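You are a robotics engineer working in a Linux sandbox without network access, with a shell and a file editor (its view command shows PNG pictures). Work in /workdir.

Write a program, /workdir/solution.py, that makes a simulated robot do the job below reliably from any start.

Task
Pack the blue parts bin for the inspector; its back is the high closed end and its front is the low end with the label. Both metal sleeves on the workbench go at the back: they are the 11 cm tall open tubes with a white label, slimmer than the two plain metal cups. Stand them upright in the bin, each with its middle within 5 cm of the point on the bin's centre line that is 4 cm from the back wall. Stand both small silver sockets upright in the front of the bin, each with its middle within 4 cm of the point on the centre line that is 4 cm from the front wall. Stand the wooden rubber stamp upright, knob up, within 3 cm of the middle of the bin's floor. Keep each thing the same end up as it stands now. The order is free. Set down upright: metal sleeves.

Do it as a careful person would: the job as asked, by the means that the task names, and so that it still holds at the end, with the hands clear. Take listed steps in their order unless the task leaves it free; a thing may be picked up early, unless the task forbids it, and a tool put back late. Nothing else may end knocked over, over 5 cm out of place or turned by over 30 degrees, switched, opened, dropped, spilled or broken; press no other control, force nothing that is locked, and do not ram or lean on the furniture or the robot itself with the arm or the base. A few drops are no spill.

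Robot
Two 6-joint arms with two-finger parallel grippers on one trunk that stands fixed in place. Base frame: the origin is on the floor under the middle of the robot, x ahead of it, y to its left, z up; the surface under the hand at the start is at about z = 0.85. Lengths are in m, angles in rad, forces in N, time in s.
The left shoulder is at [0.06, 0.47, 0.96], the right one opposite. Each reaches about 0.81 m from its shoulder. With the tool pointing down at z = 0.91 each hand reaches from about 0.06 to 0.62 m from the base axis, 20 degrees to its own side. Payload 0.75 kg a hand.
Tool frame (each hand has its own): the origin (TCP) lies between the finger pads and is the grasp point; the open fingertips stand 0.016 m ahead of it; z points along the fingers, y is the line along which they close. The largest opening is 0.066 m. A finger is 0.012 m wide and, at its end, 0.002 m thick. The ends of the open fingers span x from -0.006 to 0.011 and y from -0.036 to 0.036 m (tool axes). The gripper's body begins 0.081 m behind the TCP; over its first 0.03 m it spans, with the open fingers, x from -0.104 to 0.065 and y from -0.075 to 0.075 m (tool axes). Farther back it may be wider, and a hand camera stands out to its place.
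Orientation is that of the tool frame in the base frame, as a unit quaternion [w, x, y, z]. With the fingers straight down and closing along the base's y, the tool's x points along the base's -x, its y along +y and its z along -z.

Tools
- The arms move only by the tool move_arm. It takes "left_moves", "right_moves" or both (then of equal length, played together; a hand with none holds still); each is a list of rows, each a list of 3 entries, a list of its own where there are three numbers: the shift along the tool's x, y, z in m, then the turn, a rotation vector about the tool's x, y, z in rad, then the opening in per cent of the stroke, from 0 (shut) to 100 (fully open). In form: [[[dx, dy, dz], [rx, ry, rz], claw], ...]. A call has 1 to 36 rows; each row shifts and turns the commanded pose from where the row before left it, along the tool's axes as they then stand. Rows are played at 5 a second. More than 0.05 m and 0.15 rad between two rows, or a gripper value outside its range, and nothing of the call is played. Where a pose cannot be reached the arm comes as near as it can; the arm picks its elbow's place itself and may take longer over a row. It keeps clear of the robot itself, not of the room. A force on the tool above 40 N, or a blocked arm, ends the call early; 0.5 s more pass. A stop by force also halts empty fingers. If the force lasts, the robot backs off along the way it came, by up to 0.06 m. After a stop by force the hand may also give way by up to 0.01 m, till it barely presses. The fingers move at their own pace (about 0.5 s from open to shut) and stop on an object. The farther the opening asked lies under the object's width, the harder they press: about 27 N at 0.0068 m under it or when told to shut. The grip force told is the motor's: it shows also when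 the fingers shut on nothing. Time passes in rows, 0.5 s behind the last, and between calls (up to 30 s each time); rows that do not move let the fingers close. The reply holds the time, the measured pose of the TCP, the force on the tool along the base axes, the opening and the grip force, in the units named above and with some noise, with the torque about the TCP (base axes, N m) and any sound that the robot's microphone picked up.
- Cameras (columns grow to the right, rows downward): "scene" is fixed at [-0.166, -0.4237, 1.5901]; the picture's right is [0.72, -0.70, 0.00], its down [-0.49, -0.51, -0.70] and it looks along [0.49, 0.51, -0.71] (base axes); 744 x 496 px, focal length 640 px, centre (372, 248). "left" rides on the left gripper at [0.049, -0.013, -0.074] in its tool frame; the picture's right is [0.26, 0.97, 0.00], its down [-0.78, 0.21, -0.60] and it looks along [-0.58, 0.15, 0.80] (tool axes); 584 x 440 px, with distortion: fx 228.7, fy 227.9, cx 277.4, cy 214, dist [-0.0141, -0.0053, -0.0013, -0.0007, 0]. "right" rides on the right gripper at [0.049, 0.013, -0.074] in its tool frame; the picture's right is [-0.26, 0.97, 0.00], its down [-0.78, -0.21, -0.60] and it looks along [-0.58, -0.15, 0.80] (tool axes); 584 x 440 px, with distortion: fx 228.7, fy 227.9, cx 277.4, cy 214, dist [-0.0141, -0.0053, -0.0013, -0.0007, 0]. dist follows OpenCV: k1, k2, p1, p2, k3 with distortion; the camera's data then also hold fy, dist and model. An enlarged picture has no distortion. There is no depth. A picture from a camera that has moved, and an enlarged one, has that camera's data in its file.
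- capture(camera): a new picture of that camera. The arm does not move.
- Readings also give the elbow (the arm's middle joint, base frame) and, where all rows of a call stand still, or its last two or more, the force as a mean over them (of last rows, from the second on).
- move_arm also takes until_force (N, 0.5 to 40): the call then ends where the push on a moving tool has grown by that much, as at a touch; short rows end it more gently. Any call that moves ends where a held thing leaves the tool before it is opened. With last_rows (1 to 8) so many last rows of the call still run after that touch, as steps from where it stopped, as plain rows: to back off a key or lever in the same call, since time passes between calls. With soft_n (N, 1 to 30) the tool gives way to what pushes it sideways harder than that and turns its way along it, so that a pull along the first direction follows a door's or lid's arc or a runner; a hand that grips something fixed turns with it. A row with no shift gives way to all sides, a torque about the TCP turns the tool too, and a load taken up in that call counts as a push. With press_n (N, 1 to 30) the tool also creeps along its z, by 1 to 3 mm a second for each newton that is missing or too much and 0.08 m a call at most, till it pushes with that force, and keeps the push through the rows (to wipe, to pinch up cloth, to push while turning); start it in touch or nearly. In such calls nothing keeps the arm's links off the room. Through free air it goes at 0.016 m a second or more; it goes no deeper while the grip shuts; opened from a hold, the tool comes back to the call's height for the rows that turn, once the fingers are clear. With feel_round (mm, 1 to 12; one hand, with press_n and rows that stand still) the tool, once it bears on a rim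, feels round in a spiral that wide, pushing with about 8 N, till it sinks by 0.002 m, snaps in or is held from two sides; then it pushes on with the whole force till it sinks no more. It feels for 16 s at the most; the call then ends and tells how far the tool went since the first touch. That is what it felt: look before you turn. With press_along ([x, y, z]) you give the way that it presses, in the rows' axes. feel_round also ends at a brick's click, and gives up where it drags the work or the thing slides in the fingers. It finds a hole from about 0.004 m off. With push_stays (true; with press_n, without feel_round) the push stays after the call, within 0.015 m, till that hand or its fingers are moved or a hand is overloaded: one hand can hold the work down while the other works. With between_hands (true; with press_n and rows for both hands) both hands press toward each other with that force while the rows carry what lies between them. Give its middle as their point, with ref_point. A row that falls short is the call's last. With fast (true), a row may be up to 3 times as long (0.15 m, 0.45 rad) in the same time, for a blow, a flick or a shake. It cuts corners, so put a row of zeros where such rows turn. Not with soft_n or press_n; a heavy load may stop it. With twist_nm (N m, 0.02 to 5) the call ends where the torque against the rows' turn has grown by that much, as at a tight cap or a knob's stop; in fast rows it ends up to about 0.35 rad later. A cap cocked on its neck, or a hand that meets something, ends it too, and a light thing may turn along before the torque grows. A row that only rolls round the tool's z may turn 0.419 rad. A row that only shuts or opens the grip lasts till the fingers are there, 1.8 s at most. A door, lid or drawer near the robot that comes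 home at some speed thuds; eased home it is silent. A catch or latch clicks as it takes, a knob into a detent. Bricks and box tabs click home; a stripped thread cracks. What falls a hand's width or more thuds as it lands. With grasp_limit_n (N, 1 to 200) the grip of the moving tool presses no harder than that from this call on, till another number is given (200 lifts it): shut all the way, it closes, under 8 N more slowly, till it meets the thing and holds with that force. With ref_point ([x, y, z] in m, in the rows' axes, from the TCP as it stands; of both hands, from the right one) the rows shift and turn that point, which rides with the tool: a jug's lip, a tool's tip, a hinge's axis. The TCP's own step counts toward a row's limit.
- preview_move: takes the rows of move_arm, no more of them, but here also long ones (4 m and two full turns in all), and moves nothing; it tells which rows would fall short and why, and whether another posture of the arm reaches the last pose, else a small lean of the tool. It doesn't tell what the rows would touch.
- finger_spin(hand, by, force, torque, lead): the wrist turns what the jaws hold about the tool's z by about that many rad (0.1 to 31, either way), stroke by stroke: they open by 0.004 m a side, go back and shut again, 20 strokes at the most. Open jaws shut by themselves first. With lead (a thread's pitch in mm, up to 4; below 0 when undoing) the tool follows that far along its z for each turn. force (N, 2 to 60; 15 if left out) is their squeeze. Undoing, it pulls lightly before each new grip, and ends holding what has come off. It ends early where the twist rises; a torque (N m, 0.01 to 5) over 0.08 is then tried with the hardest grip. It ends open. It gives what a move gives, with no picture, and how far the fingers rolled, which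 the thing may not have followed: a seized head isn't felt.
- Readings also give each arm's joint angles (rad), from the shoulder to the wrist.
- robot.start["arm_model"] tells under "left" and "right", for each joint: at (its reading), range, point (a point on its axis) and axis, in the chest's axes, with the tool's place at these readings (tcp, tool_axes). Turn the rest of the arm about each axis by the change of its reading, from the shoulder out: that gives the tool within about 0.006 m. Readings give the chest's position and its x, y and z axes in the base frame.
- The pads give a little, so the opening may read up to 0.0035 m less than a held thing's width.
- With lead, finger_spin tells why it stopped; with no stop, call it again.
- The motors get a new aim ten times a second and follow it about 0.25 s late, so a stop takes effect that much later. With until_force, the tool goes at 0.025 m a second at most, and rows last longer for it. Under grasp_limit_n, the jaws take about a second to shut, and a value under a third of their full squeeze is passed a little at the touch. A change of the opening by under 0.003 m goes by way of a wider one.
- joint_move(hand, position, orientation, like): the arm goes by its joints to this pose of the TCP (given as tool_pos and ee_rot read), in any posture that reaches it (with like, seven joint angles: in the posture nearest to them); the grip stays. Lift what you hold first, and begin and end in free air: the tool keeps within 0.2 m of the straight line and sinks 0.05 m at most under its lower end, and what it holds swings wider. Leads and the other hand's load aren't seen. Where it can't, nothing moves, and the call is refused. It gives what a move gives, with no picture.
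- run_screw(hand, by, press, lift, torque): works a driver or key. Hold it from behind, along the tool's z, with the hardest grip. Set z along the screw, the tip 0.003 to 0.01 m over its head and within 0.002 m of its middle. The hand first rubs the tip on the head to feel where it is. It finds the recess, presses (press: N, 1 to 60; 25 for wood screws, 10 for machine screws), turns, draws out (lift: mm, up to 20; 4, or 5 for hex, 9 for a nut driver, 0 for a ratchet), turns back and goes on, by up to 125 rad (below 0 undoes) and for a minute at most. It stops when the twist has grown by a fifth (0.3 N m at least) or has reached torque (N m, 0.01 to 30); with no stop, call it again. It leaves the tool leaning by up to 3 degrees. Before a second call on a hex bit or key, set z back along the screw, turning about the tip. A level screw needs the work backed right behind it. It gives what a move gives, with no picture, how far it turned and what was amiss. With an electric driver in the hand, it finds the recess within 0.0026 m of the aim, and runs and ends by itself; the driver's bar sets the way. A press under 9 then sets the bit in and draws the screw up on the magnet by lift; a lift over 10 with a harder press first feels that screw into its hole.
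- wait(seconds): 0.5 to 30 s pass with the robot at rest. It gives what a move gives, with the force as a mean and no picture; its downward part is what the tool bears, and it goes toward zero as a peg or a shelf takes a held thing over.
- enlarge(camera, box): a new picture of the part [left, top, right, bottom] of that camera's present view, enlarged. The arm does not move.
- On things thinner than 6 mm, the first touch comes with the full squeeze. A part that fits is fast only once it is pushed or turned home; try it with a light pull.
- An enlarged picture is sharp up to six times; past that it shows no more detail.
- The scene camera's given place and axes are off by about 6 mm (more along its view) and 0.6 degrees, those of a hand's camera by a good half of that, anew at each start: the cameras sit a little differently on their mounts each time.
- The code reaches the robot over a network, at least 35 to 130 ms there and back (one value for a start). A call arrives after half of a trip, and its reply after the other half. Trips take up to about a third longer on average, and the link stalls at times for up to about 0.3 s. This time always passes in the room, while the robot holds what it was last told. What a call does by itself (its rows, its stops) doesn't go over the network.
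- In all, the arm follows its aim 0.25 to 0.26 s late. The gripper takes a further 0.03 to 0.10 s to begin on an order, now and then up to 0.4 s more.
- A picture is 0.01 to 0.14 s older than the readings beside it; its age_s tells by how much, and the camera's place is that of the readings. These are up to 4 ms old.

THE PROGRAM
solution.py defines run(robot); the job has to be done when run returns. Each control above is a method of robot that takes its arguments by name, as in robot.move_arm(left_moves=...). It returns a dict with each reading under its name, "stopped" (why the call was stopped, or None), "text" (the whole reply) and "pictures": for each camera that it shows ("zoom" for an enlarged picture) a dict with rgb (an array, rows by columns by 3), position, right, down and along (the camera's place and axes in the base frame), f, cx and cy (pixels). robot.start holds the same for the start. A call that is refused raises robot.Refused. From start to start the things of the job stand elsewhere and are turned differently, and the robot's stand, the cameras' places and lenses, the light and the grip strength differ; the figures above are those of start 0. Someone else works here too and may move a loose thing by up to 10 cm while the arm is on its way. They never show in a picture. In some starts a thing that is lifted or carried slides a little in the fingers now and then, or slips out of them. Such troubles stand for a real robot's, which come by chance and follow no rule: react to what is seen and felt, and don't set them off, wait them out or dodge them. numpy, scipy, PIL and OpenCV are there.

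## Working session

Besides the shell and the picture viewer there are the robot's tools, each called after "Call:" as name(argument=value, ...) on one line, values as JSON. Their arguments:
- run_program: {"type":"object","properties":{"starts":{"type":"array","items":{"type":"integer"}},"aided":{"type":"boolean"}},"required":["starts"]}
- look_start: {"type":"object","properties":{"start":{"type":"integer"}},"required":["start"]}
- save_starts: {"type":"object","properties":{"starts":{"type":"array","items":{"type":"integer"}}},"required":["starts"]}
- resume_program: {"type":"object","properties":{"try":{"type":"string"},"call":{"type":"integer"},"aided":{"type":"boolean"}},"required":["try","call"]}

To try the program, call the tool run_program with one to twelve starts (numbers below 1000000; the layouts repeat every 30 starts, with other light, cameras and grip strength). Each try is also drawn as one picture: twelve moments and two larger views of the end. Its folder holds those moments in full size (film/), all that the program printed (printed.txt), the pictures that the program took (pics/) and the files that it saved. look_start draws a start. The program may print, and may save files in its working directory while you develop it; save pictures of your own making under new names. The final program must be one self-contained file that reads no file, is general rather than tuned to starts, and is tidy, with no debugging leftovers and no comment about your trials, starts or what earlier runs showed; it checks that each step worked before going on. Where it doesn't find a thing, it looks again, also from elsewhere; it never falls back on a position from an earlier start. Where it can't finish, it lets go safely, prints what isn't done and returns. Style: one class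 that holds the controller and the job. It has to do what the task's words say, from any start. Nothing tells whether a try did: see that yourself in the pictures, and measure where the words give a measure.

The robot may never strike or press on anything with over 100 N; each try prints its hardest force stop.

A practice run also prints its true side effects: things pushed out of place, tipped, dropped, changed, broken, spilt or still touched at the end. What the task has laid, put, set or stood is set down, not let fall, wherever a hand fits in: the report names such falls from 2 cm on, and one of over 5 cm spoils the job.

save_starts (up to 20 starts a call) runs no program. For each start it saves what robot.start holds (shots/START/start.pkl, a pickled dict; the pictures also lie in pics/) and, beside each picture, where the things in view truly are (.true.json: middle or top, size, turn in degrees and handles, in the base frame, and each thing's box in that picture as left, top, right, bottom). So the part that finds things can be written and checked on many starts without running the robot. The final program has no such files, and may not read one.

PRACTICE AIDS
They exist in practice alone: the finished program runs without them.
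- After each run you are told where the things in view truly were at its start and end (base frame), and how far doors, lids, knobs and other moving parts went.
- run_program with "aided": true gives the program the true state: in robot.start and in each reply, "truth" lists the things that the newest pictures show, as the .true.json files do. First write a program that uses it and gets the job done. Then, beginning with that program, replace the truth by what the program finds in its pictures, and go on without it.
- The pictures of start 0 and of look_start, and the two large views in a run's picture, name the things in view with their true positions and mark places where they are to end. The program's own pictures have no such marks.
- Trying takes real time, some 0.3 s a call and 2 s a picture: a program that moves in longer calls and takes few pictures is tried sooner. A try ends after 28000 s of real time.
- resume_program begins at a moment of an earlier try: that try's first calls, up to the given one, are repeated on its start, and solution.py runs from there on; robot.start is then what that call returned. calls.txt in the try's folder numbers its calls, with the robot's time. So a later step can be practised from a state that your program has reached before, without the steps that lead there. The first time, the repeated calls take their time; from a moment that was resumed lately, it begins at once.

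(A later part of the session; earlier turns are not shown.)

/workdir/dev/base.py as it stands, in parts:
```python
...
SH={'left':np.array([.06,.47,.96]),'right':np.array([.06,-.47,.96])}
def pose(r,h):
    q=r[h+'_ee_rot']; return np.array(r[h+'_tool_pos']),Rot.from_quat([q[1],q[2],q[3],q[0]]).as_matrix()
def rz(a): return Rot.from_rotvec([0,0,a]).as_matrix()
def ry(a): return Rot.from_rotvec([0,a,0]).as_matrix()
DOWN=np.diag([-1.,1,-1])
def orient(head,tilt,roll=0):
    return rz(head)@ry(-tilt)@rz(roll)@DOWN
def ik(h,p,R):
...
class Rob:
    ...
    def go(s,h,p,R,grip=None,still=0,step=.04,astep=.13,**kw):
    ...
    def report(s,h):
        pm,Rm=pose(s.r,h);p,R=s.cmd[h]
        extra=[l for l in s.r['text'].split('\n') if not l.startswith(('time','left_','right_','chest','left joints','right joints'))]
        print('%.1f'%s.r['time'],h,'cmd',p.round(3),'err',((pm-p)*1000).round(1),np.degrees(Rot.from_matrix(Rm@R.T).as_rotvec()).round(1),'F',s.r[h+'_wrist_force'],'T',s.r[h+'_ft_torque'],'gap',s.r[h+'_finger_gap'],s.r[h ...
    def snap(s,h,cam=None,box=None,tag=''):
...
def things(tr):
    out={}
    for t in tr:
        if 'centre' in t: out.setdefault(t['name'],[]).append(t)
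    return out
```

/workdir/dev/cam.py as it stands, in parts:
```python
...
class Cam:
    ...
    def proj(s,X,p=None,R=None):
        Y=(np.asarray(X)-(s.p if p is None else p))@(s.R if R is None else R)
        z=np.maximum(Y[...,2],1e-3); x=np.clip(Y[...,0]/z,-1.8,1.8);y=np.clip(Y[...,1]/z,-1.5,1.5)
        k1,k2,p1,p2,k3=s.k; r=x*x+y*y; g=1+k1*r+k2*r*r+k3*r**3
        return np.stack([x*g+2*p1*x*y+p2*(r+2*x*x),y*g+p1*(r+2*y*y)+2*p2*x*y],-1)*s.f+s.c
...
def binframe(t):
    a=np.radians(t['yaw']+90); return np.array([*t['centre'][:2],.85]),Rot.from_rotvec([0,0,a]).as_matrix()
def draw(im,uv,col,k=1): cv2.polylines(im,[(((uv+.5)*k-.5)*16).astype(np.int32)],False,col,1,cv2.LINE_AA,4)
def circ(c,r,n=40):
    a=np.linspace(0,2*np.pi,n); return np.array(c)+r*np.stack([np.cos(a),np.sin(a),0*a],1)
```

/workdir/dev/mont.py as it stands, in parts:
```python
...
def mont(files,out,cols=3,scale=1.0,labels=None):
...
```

View /workdir/dev/a.jpg

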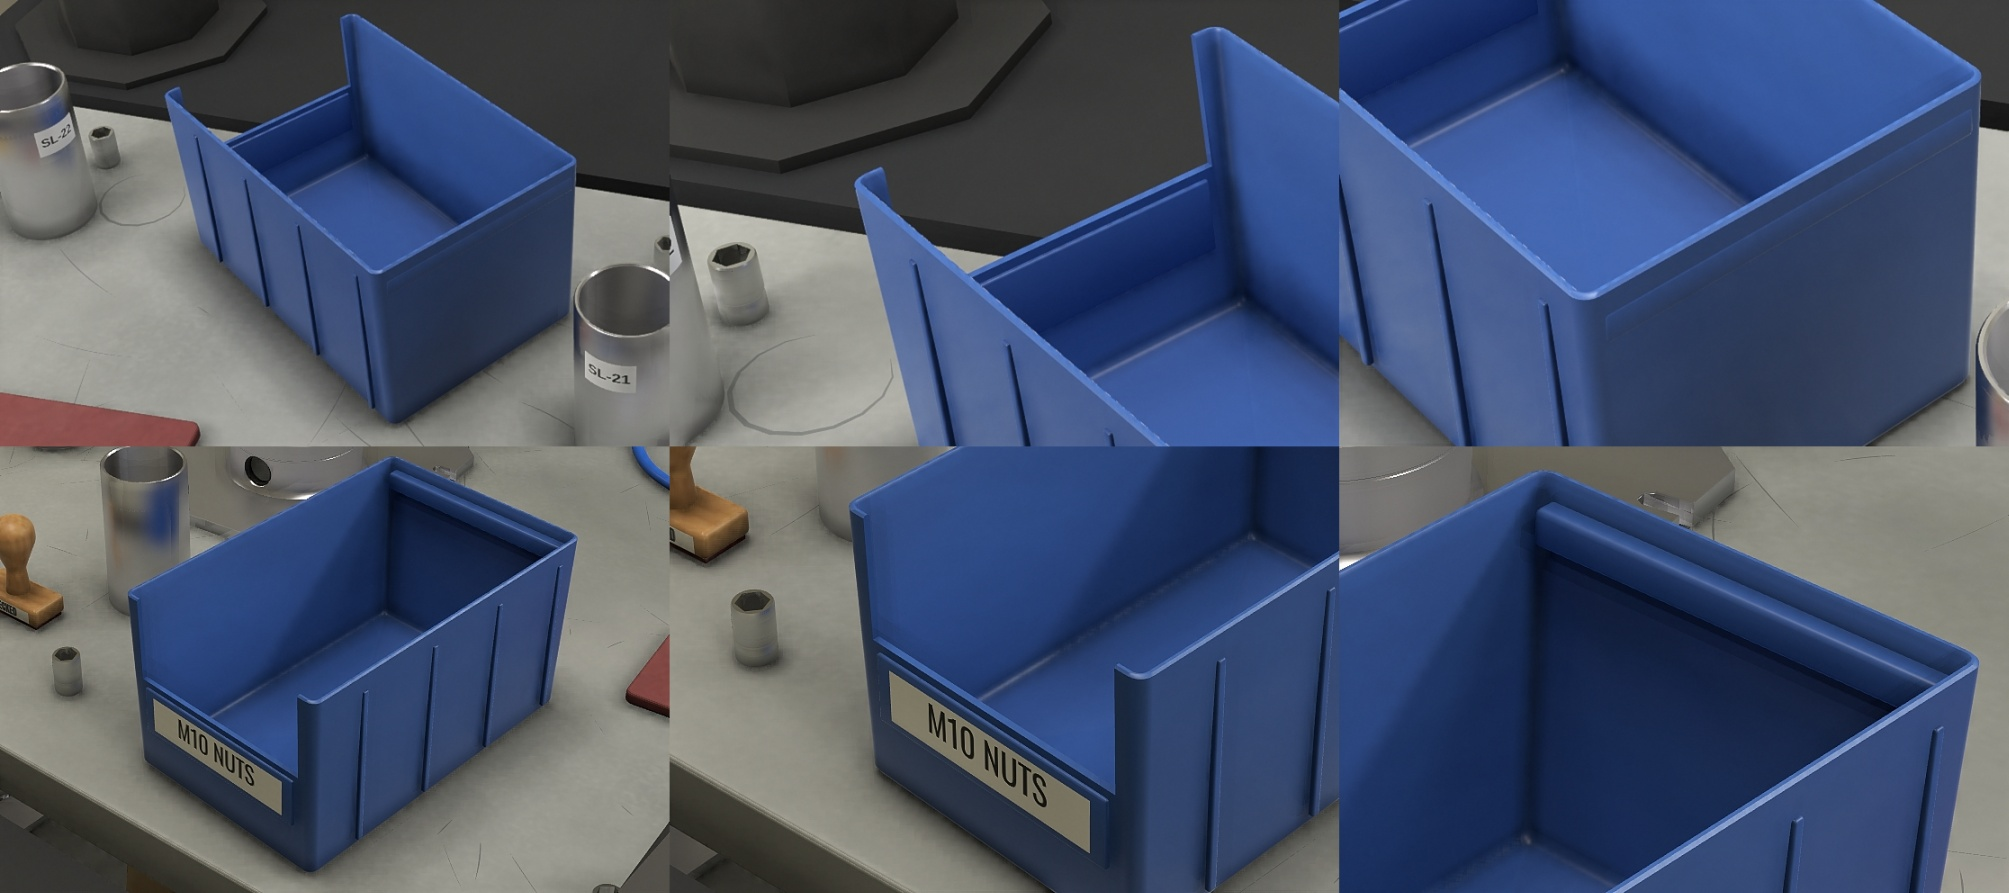

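View /workdir/dev/b.jpg

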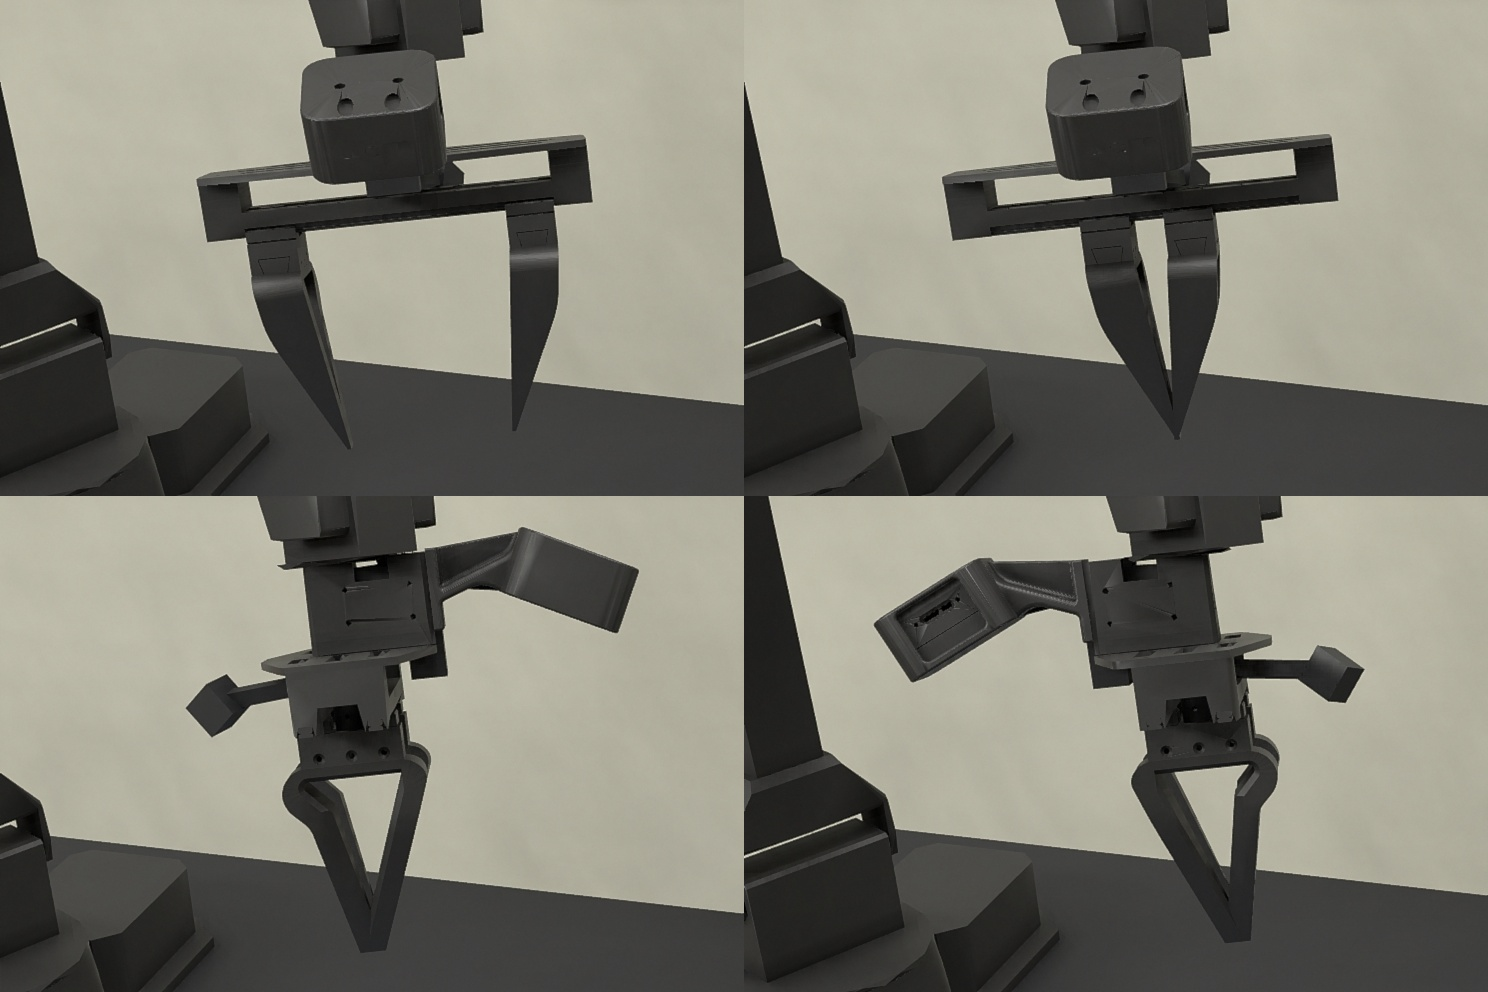

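```bash
cd /workdir; cat > dev/binfit.py <<'E'
import sys,pickle; sys.path.insert(0,'/workdir/dev')
from cam import *; from mont import *; from base import things,pose,ik,SH
from scipy.optimize import least_squares
DIM=np.array([.1175,.075,.1135,.071,.125,.068,.1105,.068,.1185])
def ring(a,b,z,rc=.008):
    P=[]
    for (su,sv),a0 in (((-1,-1),180),((1,-1),270),((1,1),0),((-1,1),90)):
        for t in np.radians(a0+np.array([0,30,60,90])): P.append([su*(a-rc)+rc*np.cos(t),sv*(b-rc)+rc*np.sin(t),z])
    return np.array(P)
def model(d):
    top=ring(d[0],d[1],d[4]);bot=ring(d[2],d[3],.001)
    low=bot[[15,0]]+(top[[15,0]]-bot[[15,0]])*d[5]/d[4]
    Q=[[bot[i],bot[i+1],top[i+1],top[i]] for i in range(15)]+[[bot[15],bot[0],low[1],low[0]]]
    Q+=[[bot[i],bot[i+1],bot[14-i],bot[15-i]] for i in range(7)]
    lab=np.array([[-d[8],.06,.062],[-d[8],-.06,.062],[-d[8],-.06,.026],[-d[8],.06,.026]])
    Q+=[lab,[low[0],low[1],lab[1],lab[0]]]
    E=[]
    def add(a,b,n,k):
        for t in (np.arange(n)+.5)/n: E.append([*(a+(b-a)*t),*((b-a)/np.linalg.norm(b-a)),k])
    for i,n in ((3,36),(7,24),(11,36)): add(top[i],top[i+1],n,0); add(bot[i],bot[i+1],n,1)
    add(bot[15],bot[0],24,1); add(low[0],low[1],24,2); add(lab[0],lab[1],24,2); add(lab[2],lab[3],24,2)
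    for i in range(16): add(bot[i],top[i],16,3)
    F=np.array([[1,1],[-1,1],[-1,-1],[1,-1],[1,1]])*d[6:8]
    for a,b in zip(F,F[1:]): add(np.array([*(a+(b-a)*.08),.004]),np.array([*(b+(a-b)*.08),.004]),16,4)
    E=np.array(E); return np.array(Q),E[:,:3],E[:,3:6],E[:,6].astype(int)
def hits(Q,eye,D):
    V=Q-eye; N=np.cross(V,np.roll(V,-1,1)); N*=np.sign(np.einsum('mk,mk->m',N[:,0],V[:,2]))[:,None,None]
    return (np.einsum('nk,mjk->nmj',D,N)>0).all(2)
def finger_mask(rgb):
    f=cv2.GaussianBlur(rgb,(0,0),1.5).astype(float)
    m=((f.max(2)<70)&(f[...,2]-f[...,0]<12)).astype(np.uint8); m[:135]=0
    return cv2.dilate(m,np.ones((7,7),np.uint8))>0
def samp(im,uv): return cv2.remap(im,uv[...,0].astype(np.float32),uv[...,1].astype(np.float32),cv2.INTER_LINEAR,borderMode=cv2.BORDER_REPLICATE)
def match(c,o,B,d,rng,fm,floor):
    Q,X,Tn,K=model(d); eye=(c.p-o)@B; D=X-eye; D/=np.linalg.norm(D,axis=1)[:,None]
    N=np.cross(D,Tn);N/=np.linalg.norm(N,axis=1)[:,None]
    hp=hits(Q,eye,D+1e-5*N);hm=hits(Q,eye,D-1e-5*N)
    a,b=hp.any(1),hm.any(1); keep=(a!=b); N=np.where(a[:,None],-N,N)
    if floor:
        fl=K==4; out=np.cross(Tn,[0,0,1.]); N[fl]*=np.sign((N[fl]*out[fl]).sum(1))[:,None]
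        t=(d[4]-X[:,2])/(eye[2]-X[:,2]); Y=X+(eye-X)*t[:,None]
        keep|=fl&(np.abs(Y[:,1])<.06)&(np.abs(Y[:,0])<.1)
    i=np.nonzero(keep)[0]; uv=c.proj(o+X[i]@B.T); tt=c.proj(o+(X[i]+1e-4*Tn[i])@B.T)-uv; nn=c.proj(o+(X[i]+1e-4*N[i])@B.T)-uv
    n=tt[:,::-1]*[1,-1]; n/=np.linalg.norm(n,axis=1)[:,None]+1e-12; n*=np.sign((n*nn).sum(1))[:,None]
    H,W=c.rgb.shape[:2]; ok=(uv>2).all(1)&(uv<[W-3,H-3]).all(1); i,uv,n=i[ok],uv[ok],n[ok]
    if len(i)<5: return i,uv,n
    s=np.arange(-rng-3,rng+3.01,.5); f=c.rgb.astype(np.float32)
    P=sum(samp(f,uv[:,None]+s[None,:,None]*n[:,None]+k*(n[:,None,::-1]*[1,-1])) for k in (-1.2,0,1.2))/3
    bl=(P[...,2]-P[...,0])/(P[...,2]+P[...,0]+20)
    g=np.linalg.norm(P[:,7:-5]-P[:,5:-7],axis=2)
    sc=g*((bl[:,:-12]>.25)&(bl[:,12:]<.16)&(bl[:,4:-8]-bl[:,8:-4]>.06))
    fl=K[i]==4; sc[fl]=(P[fl,4:-8]-P[fl,8:-4]).sum(2)*(bl[fl,12:]>.25)
    sc=sc*np.exp(-.5*(s[6:-6]/rng/1.5)**2)
    j=sc.argmax(1); r=np.arange(len(j)); ok=(sc[r,j]>8)&(j>0)&(j<sc.shape[1]-1); j=np.clip(j,1,sc.shape[1]-2)
    g[fl]=sc[fl]; y0,y1,y2=g[r,j-1],g[r,j],g[r,j+1]
    off=s[6:-6][j]+.5*np.clip(.5*(y0-y2)/np.minimum(y0-2*y1+y2,-1e-6),-1,1)
    m=uv+off[:,None]*n; ok&=(m>2).all(1)&(m<[W-3,H-3]).all(1)
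    mi=np.clip(m.round().astype(int),0,[W-1,H-1]); ok&=~fm[mi[:,1],mi[:,0]]
    return i[ok],m[ok],n[ok]
def fit(c,o,B,d,sched=(35,25,15,8,4,3,3)):
    fm=finger_mask(c.rgb); X=model(d)[1]
    for rng in sched:
        i,m,n=match(c,o,B,d,rng,fm,rng<10)
        if len(i)<20: return None
        W=o+X[i]@B.T
        def res(x): return np.r_[((c.proj(W,c.p0+x[:3],Rot.from_rotvec(x[3:]).as_matrix()@c.R0)-m)*n).sum(1)/(rng/6),x[:3]/.05,x[3:]/.15]
        x0=np.r_[c.p-c.p0,Rot.from_matrix(c.R@c.R0.T).as_rotvec()]
        r=least_squares(res,x0,loss='cauchy',x_scale=.01); c.p=c.p0+r.x[:3]; c.R=Rot.from_rotvec(r.x[3:]).as_matrix()@c.R0
    return dict(i=i,m=m,n=n,res=r.fun[:-6]*rng/6,cov=np.linalg.inv(r.jac.T@r.jac+1e-3*np.eye(6)),x=r.x)
if __name__=='__main__':
    D=pickle.load(open(sys.argv[1]+'/log.pkl','rb')); T=things(D['start']['truth']); o,B=binframe(T['parts bin'][0]); ims=[]
    np.set_printoptions(suppress=True,linewidth=200)
    for e in D['log'][1:]:
        c=Cam(e['pic']); r=fit(c,o,B,DIM)
        if r is None: print('none'); continue
        p,R=pose(e['read'],e['hand']); dR=c.R@c.R0.T; pt=c.p+dR@(p-c.p0)
        print(e['hand'][0],len(r['i']),'%.2f'%np.median(np.abs(r['res'])),'tcp',((pt-p)*1000).round(1),'rot',np.degrees(r['x'][3:]).round(1),'tool',np.degrees(R.T@r['x'][3:]).round(1),'sd',np.degrees(np.sqrt(np.diag(r['cov'])[3:].max())).round(2))
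        im=c.rgb[...,::-1].copy()
        for m,x in zip(r['m'],r['res']): cv2.circle(im,tuple(m.round().astype(int)),1,(0,255,0) if abs(x)<.7 else (0,0,255),-1)
        for t in T['metal sleeve']: draw(im,c.proj(circ([*t['centre'][:2],.96],.029)),(0,255,255))
        for t in T['socket']: draw(im,c.proj(circ([*t['centre'][:2],.878],.009)),(0,255,255))
        ims.append(im)
    mont(ims[::7][:6],'dev/a.jpg',3,1)
E
python3 dev/binfit.py runs/004_start0
```

```text
r 114 0.19 tcp [-5.1  7.4  7. ] rot [ 0.7 -1.8  2.4] tool [ 0.7 -1.5 -2.6] sd 0.11
r 120 0.26 tcp [-8.9  4.9  6.9] rot [ 0.8 -2.9  2.6] tool [ 2.9 -0.6 -2.7] sd 0.18
r 116 0.24 tcp [-3.9  7.6  8. ] rot [ 0.4 -2.2  2.1] tool [ 0.4 -1.4 -2.7] sd 0.11
r 122 0.24 tcp [-4.1  6.9  6.1] rot [ 1.4 -2.2  2.6] tool [-2.1 -1.5 -2.6] sd 0.29
r 55 0.16 tcp [-22.5  14.1   8.2] rot [-0.8 -5.1  1.2] tool [-0.4 -4.8 -2.2] sd 0.54
r 121 0.24 tcp [-17.7  10.6   9.3] rot [-0.7 -3.2  3.1] tool [ 1.4 -2.1 -3.8] sd 0.15
r 100 0.33 tcp [-23.9   6.4   4.3] rot [ 0.3 -3.2  4. ] tool [ 1.2 -3.7 -3.3] sd 0.26
r 75 0.18 tcp [-2.2 10.8 17.1] rot [-2.3 -2.2  2.9] tool [-0.2  2.4 -3.6] sd 0.31
r 78 0.36 tcp [-15.3   7.6  12. ] rot [-0.5 -3.5  1.4] tool [ 1.4  2.3 -2.7] sd 4.31
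r 122 0.40 tcp [-0.6 -2.3  1.6] rot [-0.4 -3.7  1.5] tool [ 1.8  1.  -3.5] sd 0.22
r 66 0.21 tcp [ 0.7 -1.1  7.8] rot [ 0.8 -3.1  2.9] tool [-1.8  0.1 -3.9] sd 0.32
r 108 0.43 tcp [-5.9  7.4  8.9] rot [-0.7 -2.9  2.4] tool [ 1.6  0.8 -3.4] sd 0.28
r 121 0.39 tcp [-10.6   4.9   8.3] rot [ 0.9 -3.1  2.3] tool [ 2.9  1.1 -2.4] sd 0.21
r 93 0.09 tcp [-13.2   7.2  10. ] rot [ 1.3 -2.3  3. ] tool [-1.7 -2.1 -3. ] sd 0.21
r 143 0.15 tcp [-10.1   4.5   5.2] rot [ 1.4 -3.2  2.6] tool [ 3.3 -0.6 -2.7] sd 0.12
r 115 0.18 tcp [-13.5   0.5   7.2] rot [-0.1 -4.3  1.5] tool [ 3.  -1.3 -3.2] sd 0.32
r 94 0.41 tcp [-6.4 -1.   0.9] rot [-0.  -3.5  1.9] tool [ 0.8 -2.5 -3. ] sd 0.41
r 99 0.26 tcp [-3.9  3.9  7. ] rot [ 0.5 -2.5  3.1] tool [ 2.1 -1.1 -3.2] sd 0.16
r 103 0.24 tcp [-3.4  8.8  6.2] rot [ 1.4 -1.6  3.1] tool [-2.1 -0.9 -3. ] sd 0.13
r 109 0.43 tcp [-2.7  4.2  6.5] rot [ 0.2 -3.2  2.3] tool [ 2.3  1.2 -3. ] sd 0.22
r 94 0.26 tcp [-11.   -1.5   3.7] rot [-0.8 -4.4  0.5] tool [ 2.5  2.4 -2.8] sd 0.3
r 80 0.19 tcp [-17.9   6.7  12.2] rot [-0.3 -3.7  1.8] tool [ 1.8  2.7 -2.6] sd 0.27
l 77 0.22 tcp [3.6 3.5 5.5] rot [0.7 1.9 3. ] tool [-1.9 -0.4 -3. ] sd 0.27
l 100 0.27 tcp [3.  9.8 4.2] rot [-0.5  1.8  3.2] tool [ 0.1 -0.8 -3.6] sd 0.19
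l 89 0.15 tcp [3.1 9.3 4.2] rot [-0.3  1.7  3. ] tool [ 0.1 -0.9 -3.4] sd 0.21
l 77 0.12 tcp [-1.7  3.5  4.2] rot [0.8 0.6 3.5] tool [ 1.5 -1.4 -3. ] sd 0.18
l 124 0.18 tcp [5.1 3.4 3.8] rot [1.6 2.7 3. ] tool [-1.6  1.1 -3.9] sd 0.14
l 94 0.16 tcp [-38.2  17.3  15.4] rot [ 0.7 -2.   3.2] tool [-0.7 -3.7 -0.5] sd 0.31
l 35 0.26 tcp [-21.7  60.7 -30.8] rot [-7.9 -3.9 -2.1] tool [ 7.2  5.4 -1.1] sd 1.75
l 55 0.15 tcp [-65.9  -3.3  20.1] rot [ 3.1 -1.6  6.6] tool [-6.4 -2.5 -2.8] sd 0.71
l 32 0.16 tcp [ -7.3 -90.3  21.5] rot [17.3  0.8 21.1] tool [-17.6 -15.9 -13.5] sd 1.62
l 109 0.21 tcp [3.3 1.4 3.2] rot [0.5 1.2 3.4] tool [ 0.5 -2.  -3. ] sd 0.13
l 79 0.12 tcp [-6.8 14.   4.8] rot [-0.1  1.9  2.4] tool [-0.5 -0.4 -3. ] sd 0.28
l 69 0.18 tcp [-45.8  13.5  -6.7] rot [ 0.6 -7.4  5.4] tool [ 1.8 -8.2 -3.9] sd 0.73
l 41 0.20 tcp [-38.4  11.1  10.2] rot [0.6 2.  3.9] tool [-2.6  0.2 -3.6] sd 0.71
l 84 0.28 tcp [-31.7  -5.8  29.8] rot [ 7.3 -1.2  4.8] tool [-7.9 -3.9 -0.9] sd 0.7
l 88 0.12 tcp [-5.8 11.4  4.8] rot [-0.3  1.2  3.1] tool [-1.   0.4 -3.2] sd 0.36
l 146 0.44 tcp [-66.4 -20.7   3.8] rot [ 3.1 -4.6  6.7] tool [ 4.4 -7.5 -0.8] sd 0.35
l 97 0.19 tcp [-9.9  3.5  4. ] rot [ 0.7 -0.6  4.4] tool [-2.3  1.9 -3.3] sd 0.28
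l 100 0.16 tcp [-1.6  2.7  5.5] rot [0.2 1.  3.7] tool [ 0.3 -1.8 -3.3] sd 0.17
l 73 0.19 tcp [-25.8   9.7   3.7] rot [ 1.  -0.7  3.2] tool [-2.  -1.8 -2.1] sd 0.39
l 149 0.12 tcp [-10.3   7.7   9.1] rot [0.1 0.6 4.1] tool [-1.3 -0.9 -3.9] sd 0.16
l 122 0.28 tcp [-8.3 12.5  6.7] rot [-0.3  1.6  2.7] tool [-0.8  0.2 -3.1] sd 0.25
l 35 0.28 tcp [-26.9  48.7  26.1] rot [0.6 4.2 1. ] tool [-2.5  2.4 -2.8] sd 5.88
```

View /workdir/dev/a.jpg

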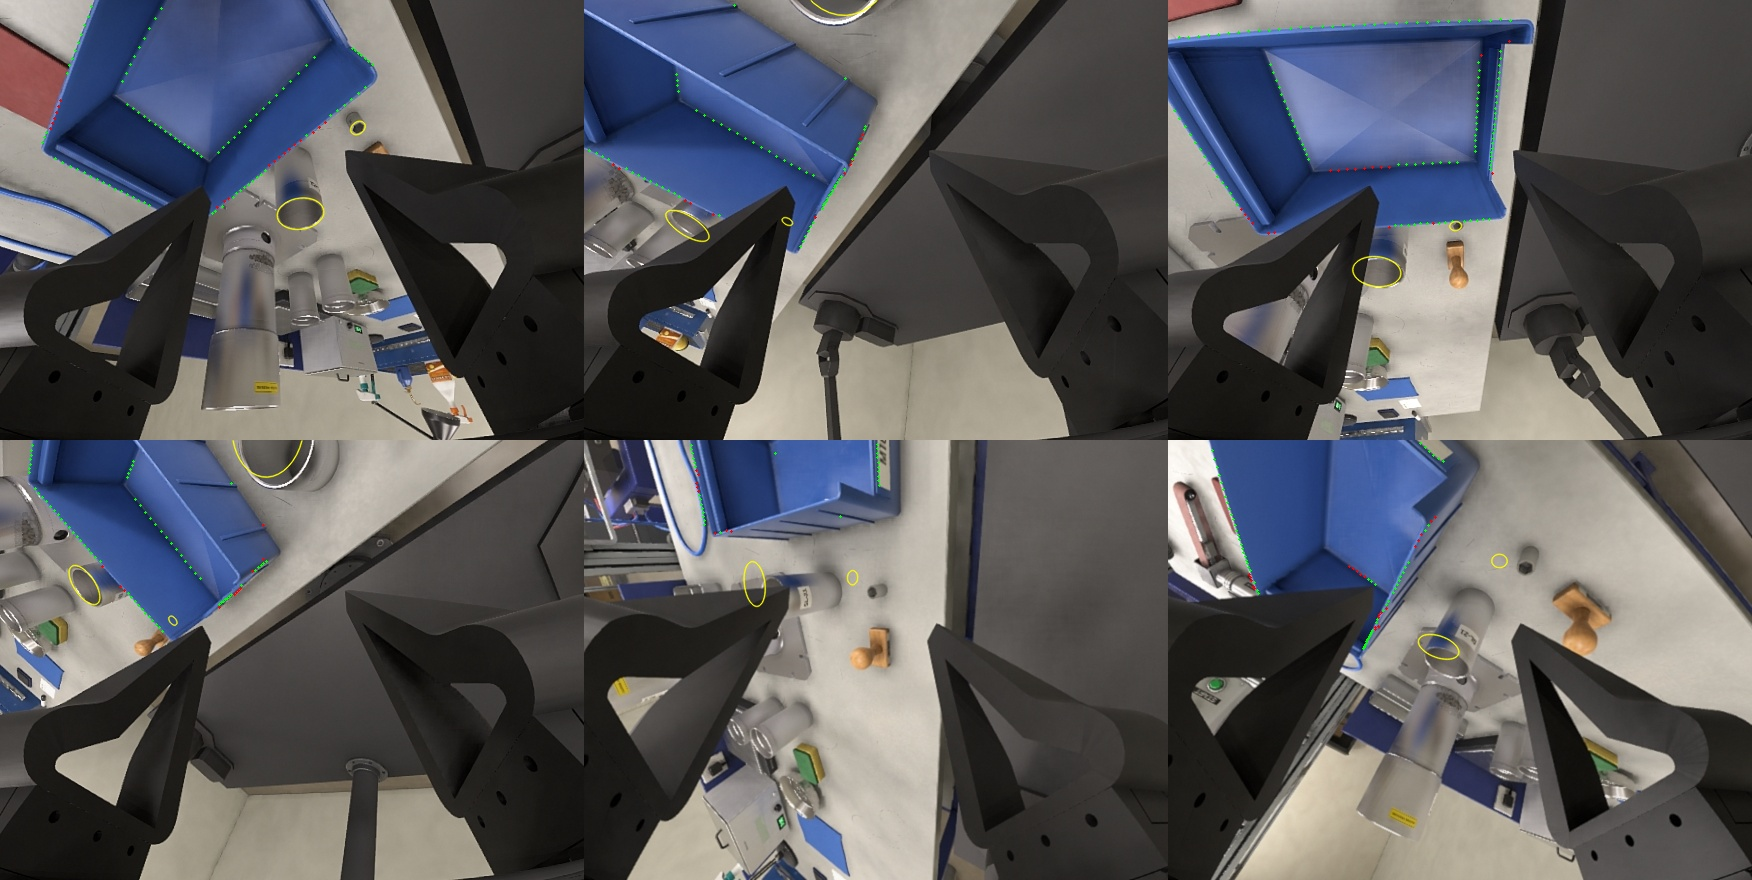

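```bash
cd /workdir; cat > dev/jfit.py <<'E'
import sys,pickle; sys.path.insert(0,'/workdir/dev')
from binfit import *
from base import rz,ry
np.set_printoptions(suppress=True,linewidth=200,precision=2)
def screws(h,p,R):
    q,d=ik(h,p,R); a=q[0]; up=np.arctan2(.3,.06)-q[1]; fo=np.pi/2-q[1]-q[2]
    lat=rz(a)@[0,1,0]; el=SH[h]+rz(a)@ry(-up)@[.3059,0,0]; w=p-.1997*R[:,2]; f=rz(a)@ry(-fo)@[1,0,0]
    pit=np.cross(f,R[:,2]);pit/=np.linalg.norm(pit)
    A=np.array([[0,0,1.],lat,lat,f,pit,R[:,2]]);P=np.array([SH[h],SH[h],el,w,w,w])
    M=[(.79,SH[h]+.68*(el-SH[h]),1),(.32,el+.105*f,2),(.41,el+.25*f,3),(.115,w+.046*R[:,2],4),(.42,p+R@[-.034,0,-.105],5),(.172,p+R@[0,0,-.05],5)]
    tau=np.array([sum(np.cross(c-P[j],[0,0,-9.81*m])@A[j] for m,c,k in M if k>=j) for j in range(6)])
    return A,P,tau,q
def campose(e,x,mode):
    A,P,tau,q=e['scr']; dl=x[:6].copy()
    if mode>=1: dl=dl+x[12:18]*tau/np.array([1,4,3,.5,.5,.1])
    if mode>=2: dl=dl+x[18:24]*np.tanh(tau/.03)
    p,R=e['tool']; c=e['c']
    cp=c.p0+R@x[6:9]; cR=Rot.from_rotvec(R@x[9:12]).as_matrix()@c.R0
    Ds=Rot.from_rotvec(A*dl[:,None]).as_matrix()
    for j in range(5,-1,-1): cp=P[j]+Ds[j]@(cp-P[j]); cR=Ds[j]@cR
    return cp,cR
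def load(run,h):
    D=pickle.load(open(run+'/log.pkl','rb')); E=[]
    for e in D['log']:
        if e['cam']!=h: continue
        T=things(e['truth'])
        if 'parts bin' not in T or T['parts bin'][0]['tilt']: continue
        e['o'],e['B']=binframe(T['parts bin'][0]); e['T']=T
        if E and np.linalg.norm(e['o']-E[0]['o'])>.0005: continue
        e['c']=Cam(e['pic']); e['tool']=pose(e['read'],h)
        if ik(h,*e['tool'])[0] is None: continue
        e['scr']=screws(h,*e['tool']); e['fm']=finger_mask(e['c'].rgb); E.append(e)
    return E
def joint(E,mode,x=None,dims=True,sched=(30,20,10,5,3,3),D0=DIM):
    x=np.zeros(36) if x is None else x
    sd=np.r_[[.05]*6,[.003]*3,[.006]*3,[.02]*12,[.003 if dims else 1e-6]*9,[.0005,.0005,.005]]; sd[28]=1e-6
    for rng in sched:
        for e in E:
            e['c'].p,e['c'].R=campose(e,x,mode); e['m']=match(e['c'],e['o']+[*x[33:35],0],rz(x[35])@e['B'],D0+x[24:33],rng,e['fm'],rng<10)
        def res(x):
            X=model(D0+x[24:33])[1]
            return np.concatenate([((e['c'].proj(e['o']+[*x[33:35],0]+X[e['m'][0]]@(rz(x[35])@e['B']).T,*campose(e,x,mode))-e['m'][1])*e['m'][2]).sum(1)/(rng/6) for e in E])
        for it in range(4):
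            r=res(x); J=np.array([(res(x+1e-6*d)-r)/1e-6 for d in np.eye(36)]).T; w=1/(1+r*r)/10
            s2=sd.copy()
            if rng>10: s2[24:33]=1e-6
            x=x-np.linalg.solve(J.T@(J*w[:,None])+np.diag(s2**-2),J.T@(w*r)+x/s2**2)
    r=res(x)*rng/6
    print('mode',mode,'n',len(r),'med %.2f'%np.median(abs(r)),'off',np.degrees(x[:6]),'mount',x[6:9]*1e3,np.degrees(x[9:12]))
    if mode: print('      flex',np.degrees(x[12:18]),'play',np.degrees(x[18:24]))
    if dims: print('      dims',(D0+x[24:33])*1e3,x[33:]*1e3)
    return x
if __name__=='__main__':
  for run,h in (('runs/004_start0','right'),('runs/004_start0','left'),('runs/004_start5','right'),('runs/004_start5','left'),('runs/004_start7','right')):
    E=load(run,h); print(run,h,len(E))
    x=joint(E,0); x=joint(E,1,x,sched=(6,3,3)); x=joint(E,2,x,sched=(6,3,3))
E
export OMP_NUM_THREADS=1 OPENBLAS_NUM_THREADS=1; time python3 dev/jfit.py
```

```text
runs/004_start0 right 22
mode 0 n 2206 med 0.61 off [ 1.07 -0.04 -0.25 -0.84 -1.74 -1.86] mount [ 0.93  1.86 -4.59] [ 0.04  0.22 -0.05]
      dims [117.28  74.41 114.98  70.5  125.    69.56 110.12  68.48 116.69] [1.34 1.56 2.5 ]
mode 1 n 2196 med 0.54 off [ 1.11 -0.87  0.77 -0.9  -1.82 -1.93] mount [ 0.87  1.4  -3.8 ] [-0.01  0.06 -0.04]
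      flex [ 0.    0.37 -0.53  0.43  0.21  0.21] play [0. 0. 0. 0. 0. 0.]
      dims [116.96  74.22 115.3   70.33 125.    69.1  109.57  67.87 117.2 ] [0.64 0.66 3.69]
mode 2 n 2186 med 0.48 off [ 1.08 -0.72 -0.06 -0.91 -1.62 -2.1 ] mount [ 1.    1.53 -3.38] [ 0.01  0.12 -0.05]
      flex [ 0.    0.38  0.04  0.75  0.12 -0.1 ] play [ 0.   -0.12 -0.01 -0.19 -0.04  0.21]
      dims [116.85  74.18 115.49  70.41 125.    69.25 109.53  67.9  117.02] [0.56 0.49 6.3 ]
runs/004_start0 left 22
mode 0 n 1725 med 0.37 off [ 0.05 -0.31  0.14  0.97  1.16 -3.47] mount [ 0.92 -2.1  -1.26] [-0.22  0.11 -0.04]
      dims [117.59  74.81 117.35  61.74 125.    67.46 111.49  68.97 117.31] [-0.36  0.65 -1.17]
mode 1 n 1737 med 0.33 off [ 0.08  1.08 -1.62  0.91  1.77 -3.38] mount [ 0.02 -1.16 -4.06] [-0.08  0.29 -0.04]
      flex [ 0.   -0.31  0.6  -0.13 -0.31  0.05] play [0. 0. 0. 0. 0. 0.]
      dims [117.08  74.52 113.9   59.66 125.    64.59 111.32  68.8  115.47] [-0.06  0.1  -0.06]
mode 2 n 1805 med 0.28 off [ 0.05  0.9  -1.42  0.95  1.57 -3.29] mount [ 0.25 -0.79 -3.46] [-0.02  0.24 -0.04]
      flex [ 0.   -0.31  0.6  -0.02 -0.28 -0.26] play [ 0.    0.14 -0.23 -0.03  0.25  0.33]
      dims [116.53  74.26 111.51  56.55 125.    67.   111.11  68.7  115.2 ] [-0.04  0.08 -0.3 ]
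runs/004_start5 right 21
mode 0 n 1739 med 0.33 off [-0.3  -0.08  0.05  0.13  0.72  3.46] mount [-5.75  0.36  6.55] [0.06 0.21 0.03]
      dims [118.33  73.62 113.18  70.09 125.    64.83 109.09  67.03 118.42] [ 0.22  0.57 -8.59]
mode 1 n 1744 med 0.33 off [-0.26 -0.34  0.22  0.09  0.71  3.42] mount [-5.79  0.46  7.27] [0.06 0.19 0.02]
      flex [ 0.    0.08 -0.07  0.07  0.16 -0.03] play [0. 0. 0. 0. 0. 0.]
      dims [118.43  73.57 113.08  70.24 125.    64.78 109.12  66.98 118.53] [ 0.06  0.34 -7.4 ]
mode 2 n 1743 med 0.33 off [-0.28 -0.27  0.21  0.11  0.69  3.45] mount [-5.82  0.46  7.1 ] [0.07 0.19 0.02]
      flex [ 0.    0.07 -0.08  0.03  0.12 -0.14] play [ 0.   -0.04  0.03  0.    0.01  0.08]
      dims [118.35  73.59 113.37  70.17 125.    64.82 109.13  66.97 118.32] [ 0.03  0.31 -7.97]
runs/004_start5 left 22
mode 0 n 1694 med 0.26 off [ 0.38 -0.08  0.16 -1.36 -0.48  4.88] mount [ 2.05 -0.65 -3.08] [-0.12  0.09  0.07]
      dims [117.06  73.71 114.06  69.14 125.    65.92 110.94  69.9  118.5 ] [ 0.25 -0.36 -4.6 ]
mode 1 n 1706 med 0.27 off [ 0.38 -0.25  0.52 -1.35 -0.46  4.87] mount [ 2.05 -0.6  -2.76] [-0.11  0.05  0.07]
      flex [ 0.    0.05 -0.26  0.11  0.11  0.05] play [0. 0. 0. 0. 0. 0.]
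      dims [117.17  73.56 114.07  69.32 125.    65.95 110.98  69.6  118.5 ] [ 0.22 -0.32 -4.08]
mode 2 n 1709 med 0.27 off [ 0.39 -0.18  0.47 -1.35 -0.38  4.87] mount [ 2.02 -0.65 -2.7 ] [-0.12  0.04  0.07]
      flex [ 0.    0.05 -0.35  0.15  0.17 -0.2 ] play [ 0.   -0.03  0.08 -0.   -0.06  0.15]
      dims [117.05  73.36 113.85  69.31 125.    66.04 110.95  69.41 118.5 ] [ 0.24 -0.36 -3.76]
runs/004_start7 right 18
mode 0 n 1792 med 0.47 off [-1.21  0.01 -0.4   2.74  1.12 -0.87] mount [ 1.46 -1.12  2.25] [0.15 0.19 0.01]
      dims [117.22  74.59 116.28  71.23 125.    67.2  110.1   67.17 116.98] [ 0.06  0.23 -3.3 ]
mode 1 n 1787 med 0.45 off [-1.2   0.22 -0.01  2.73  0.99 -0.87] mount [ 1.76 -0.84  0.17] [0.21 0.26 0.01]
      flex [ 0.   -0.06 -0.18 -0.35 -0.3   0.09] play [0. 0. 0. 0. 0. 0.]
      dims [117.12  74.63 116.56  71.32 125.    67.41 110.21  67.12 117.91] [-0.03  0.09 -3.3 ]
mode 2 n 1783 med 0.44 off [-1.25  0.32 -0.3   2.8   1.15 -0.89] mount [ 1.52 -0.39 -0.33] [ 0.29  0.32 -0.  ]
      flex [ 0.   -0.08 -0.07  0.08 -0.38  0.42] play [ 0.    0.05 -0.05 -0.12  0.06 -0.14]
      dims [117.24  74.83 116.25  71.41 125.    68.29 110.55  66.99 116.95] [-0.02  0.08 -2.95]
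real	0m54.422s
user	0m54.333s
sys	0m0.132s
```

```bash
cd /workdir; cat > solution.py <<'E'
import sys; sys.path.insert(0,'/workdir/dev')
from base import *
def run(robot):
    s=Rob(robot); h='left'; t0=time.time()
    def rep(h):
        pm,Rm=pose(s.r,h);p,R=s.cmd[h]
        extra=[l for l in s.r['text'].split('\n') if not l.startswith(('time','left_','right_','chest','left joints','right joints'))]
        print('%.1f'%s.r['time'],'cmd',(p*1e3).round(0),'at',(pm*1e3).round(1),'F',s.r[h+'_wrist_force'],'d %.3f'%ik(h,p,R)[1],*extra)
    s.report=rep
    s.go('right',[.27,-.5,1.12],DOWN)
    R=orient(-np.pi/2,0,np.pi/2)
    s.go(h,[.12,.0,1.04],R)
    def rel(d,**k): s.go(h,s.cmd[h][0]+np.array(d)*1e-3,R,**k)
    rel([0,0,-90]); print('still')
    for i in range(3): rel([0,0,0],still=3)
    print('down')
    for i in range(4): rel([0,0,-3])
    print('up')
    for i in range(6): rel([0,0,2])
    print('side')
    for i in range(4): rel([1.5,0,0])
    for i in range(4): rel([-1.5,0,0])
    print('out')
    rel([0,-90,0])
    for i in range(4): rel([0,2,0])
    for i in range(4): rel([0,-2,0])
    for i in range(5): rel([0,-5,0])
    print(time.time()-t0); print('.'*2500)
E
```

```text
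(no output)
```

Call:
run_program(starts=[3])

```text
start 3: the program ran to its end; ended at 34 s after 38 calls; force stops 0; side effects: none; picture: runs/006_start3/film.png
truly, at the start (base frame, m): socket middle [0.326, 0.043, 0.864], turned 97.0 degrees; parts bin top [0.42, -0.1, 0.854], turned -90.0 degrees; socket middle [0.327, -0.393, 0.864], turned 121.0 degrees; rubber stamp middle [0.298, 0.122, 0.889], turned -90.0 degrees; metal sleeve middle [0.417, 0.025, 0.905], turned 94.0 degrees; metal sleeve middle [0.493, -0.31, 0.905], turned -3.0 degrees; parts bin middle [0.42, -0.1, 0.912], turned -90.0 degrees; scouring pad middle [0.595, -0.255, 0.855]; filter housing middle [0.655, 0.165, 0.995], turned -86.0 degrees
truly, at the end (base frame, m): socket middle [0.326, 0.043, 0.864], turned 97.0 degrees; parts bin top [0.42, -0.1, 0.854], turned -90.0 degrees; socket middle [0.327, -0.393, 0.864], turned 121.0 degrees; rubber stamp middle [0.298, 0.122, 0.889], turned -90.0 degrees; metal sleeve middle [0.417, 0.025, 0.905], turned 94.0 degrees; metal sleeve middle [0.493, -0.31, 0.905], turned -3.0 degrees; parts bin middle [0.42, -0.1, 0.912], turned -90.0 degrees; dust cap middle [0.62, -0.53, 0.858], turned -90.0 degrees
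................................................................................................................................................................................................................................................................................................................................................................................................................................................................................................................................................................................................................................................................................................................................................................................................................................................................................................................................................................................................................................................................................................................................................................................................................................................................................................................................................................................................................................................................................................................................................................................................................................................................................................................................................................................................................................................................................................................................................................................................................................................................................................................................................................................................................................................................................................................................................................................................................................................................................................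...................................................................................................
```

```bash
cd /workdir; grep -v '^\.\.' runs/006_start3/printed.txt
```

```text
2.2 cmd [ 270. -500. 1120.] at [ 272.3 -500.6 1111.8] F [5.1, -0.5, -4.0] d 0.418
3.7 cmd [ 120.    0. 1040.] at [ 122.3   -1.5 1026. ] F [3.8, -26.5, 7.5] d 0.550
4.9 cmd [120.   0. 950.] at [1.215e+02 6.000e-01 9.468e+02] F [2.1, -13.6, 3.6] d 0.510
still
6.3 cmd [120.   0. 950.] at [1.213e+02 9.000e-01 9.461e+02] F [2.3, -11.0, 3.8] d 0.510
7.7 cmd [120.   0. 950.] at [121.3   1.  945.8] F [0.9, -8.5, 3.2] d 0.510
9.1 cmd [120.   0. 950.] at [121.2   1.2 945.7] F [1.6, -8.5, 3.1] d 0.510
down
9.8 cmd [120.   0. 947.] at [1.212e+02 7.000e-01 9.449e+02] F [1.6, -12.2, 4.7] d 0.509
10.6 cmd [120.   0. 944.] at [1.211e+02 6.000e-01 9.420e+02] F [1.9, -10.4, 6.1] d 0.508
11.4 cmd [120.   0. 941.] at [1.209e+02 7.000e-01 9.401e+02] F [2.1, -9.4, 5.3] d 0.507
12.2 cmd [120.   0. 938.] at [1.210e+02 6.000e-01 9.386e+02] F [2.0, -7.8, 4.9] d 0.506
up
12.9 cmd [120.   0. 940.] at [1.209e+02 9.000e-01 9.384e+02] F [0.4, 0.4, 0.2] d 0.507
13.7 cmd [120.   0. 942.] at [120.9   1.7 938.2] F [0.5, 3.3, -1.8] d 0.507
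14.5 cmd [120.   0. 944.] at [120.8   2.7 938.3] F [-1.2, 6.5, -3.3] d 0.508
15.3 cmd [120.   0. 946.] at [120.5   3.7 938.7] F [-1.3, 13.7, -5.5] d 0.509
16.1 cmd [120.   0. 948.] at [120.6   4.2 940. ] F [-2.5, 12.5, -7.3] d 0.510
16.8 cmd [120.   0. 950.] at [120.5   4.1 941.3] F [-1.6, 12.0, -6.6] d 0.510
side
17.6 cmd [122.   0. 950.] at [120.5   3.9 941.7] F [-2.0, 12.6, -6.0] d 0.511
18.4 cmd [123.   0. 950.] at [121.    3.6 942.2] F [-2.6, 12.8, -6.7] d 0.511
19.2 cmd [124.   0. 950.] at [122.7   3.4 942.7] F [-2.3, 10.8, -5.0] d 0.511
19.9 cmd [126.   0. 950.] at [123.6   3.5 943.5] F [-2.6, 13.9, -6.0] d 0.511
20.7 cmd [124.   0. 950.] at [123.6   3.3 943.8] F [-1.4, 7.7, -4.1] d 0.511
21.5 cmd [123.   0. 950.] at [123.6   3.2 943.9] F [-0.1, 7.7, -4.0] d 0.511
22.3 cmd [122.   0. 950.] at [123.1   2.9 943.8] F [0.5, 0.0, -1.5] d 0.511
23.1 cmd [120.   0. 950.] at [121.3   2.6 943.9] F [0.7, 1.1, -1.7] d 0.510
out
24.2 cmd [120. -90. 950.] at [120.7 -86.  948.1] F [-2.3, 30.3, -6.6] d 0.594
25.0 cmd [120. -88. 950.] at [120.5 -87.2 947. ] F [2.1, -16.9, 6.6] d 0.592
25.8 cmd [120. -86. 950.] at [120.3 -85.4 939.8] F [3.3, -24.8, 6.7] d 0.591
26.6 cmd [120. -84. 950.] at [120.  -82.5 930. ] F [3.8, -38.2, 3.9] d 0.589
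27.3 cmd [120. -82. 950.] at [119.7 -80.6 929.1] F [3.6, -37.9, 4.1] d 0.587
28.1 cmd [120. -84. 950.] at [119.8 -80.5 931.1] F [-0.7, 11.4, -8.9] d 0.589
28.9 cmd [120. -86. 950.] at [120.  -82.4 936.9] F [-1.8, 19.3, -8.2] d 0.591
29.7 cmd [120. -88. 950.] at [120.2 -85.5 948.1] F [-3.0, 33.9, -8.1] d 0.592
30.4 cmd [120. -90. 950.] at [120.5 -87.3 947.7] F [-3.6, 34.6, -9.2] d 0.594
31.2 cmd [120. -95. 950.] at [120.7 -91.4 947.8] F [-3.2, 34.4, -7.4] d 0.599
32.0 cmd [ 120. -100.  950.] at [121.2 -96.3 948.3] F [-3.0, 31.9, -7.3] d 0.604
32.8 cmd [ 120. -105.  950.] at [ 120.9 -100.1  948.8] F [-1.6, 18.0, -2.4] d 0.608
33.6 cmd [ 120. -110.  950.] at [ 120.8 -100.3  949.1] F [-1.2, 15.9, -1.6] d 0.613 left hand out of reach, approached as far as the arm can: row 1 (row 1: the arm is stretched; short by 0.005 m and 0.0 rad)
34.3 cmd [ 120. -115.  950.] at [ 120.8 -100.9  947.6] F [-1.2, 14.7, -1.6] d 0.618 left hand out of reach, approached as far as the arm can: row 1 (row 1: the arm is stretched; short by 0.005 m and 0.0 rad)
27.11860418319702
```

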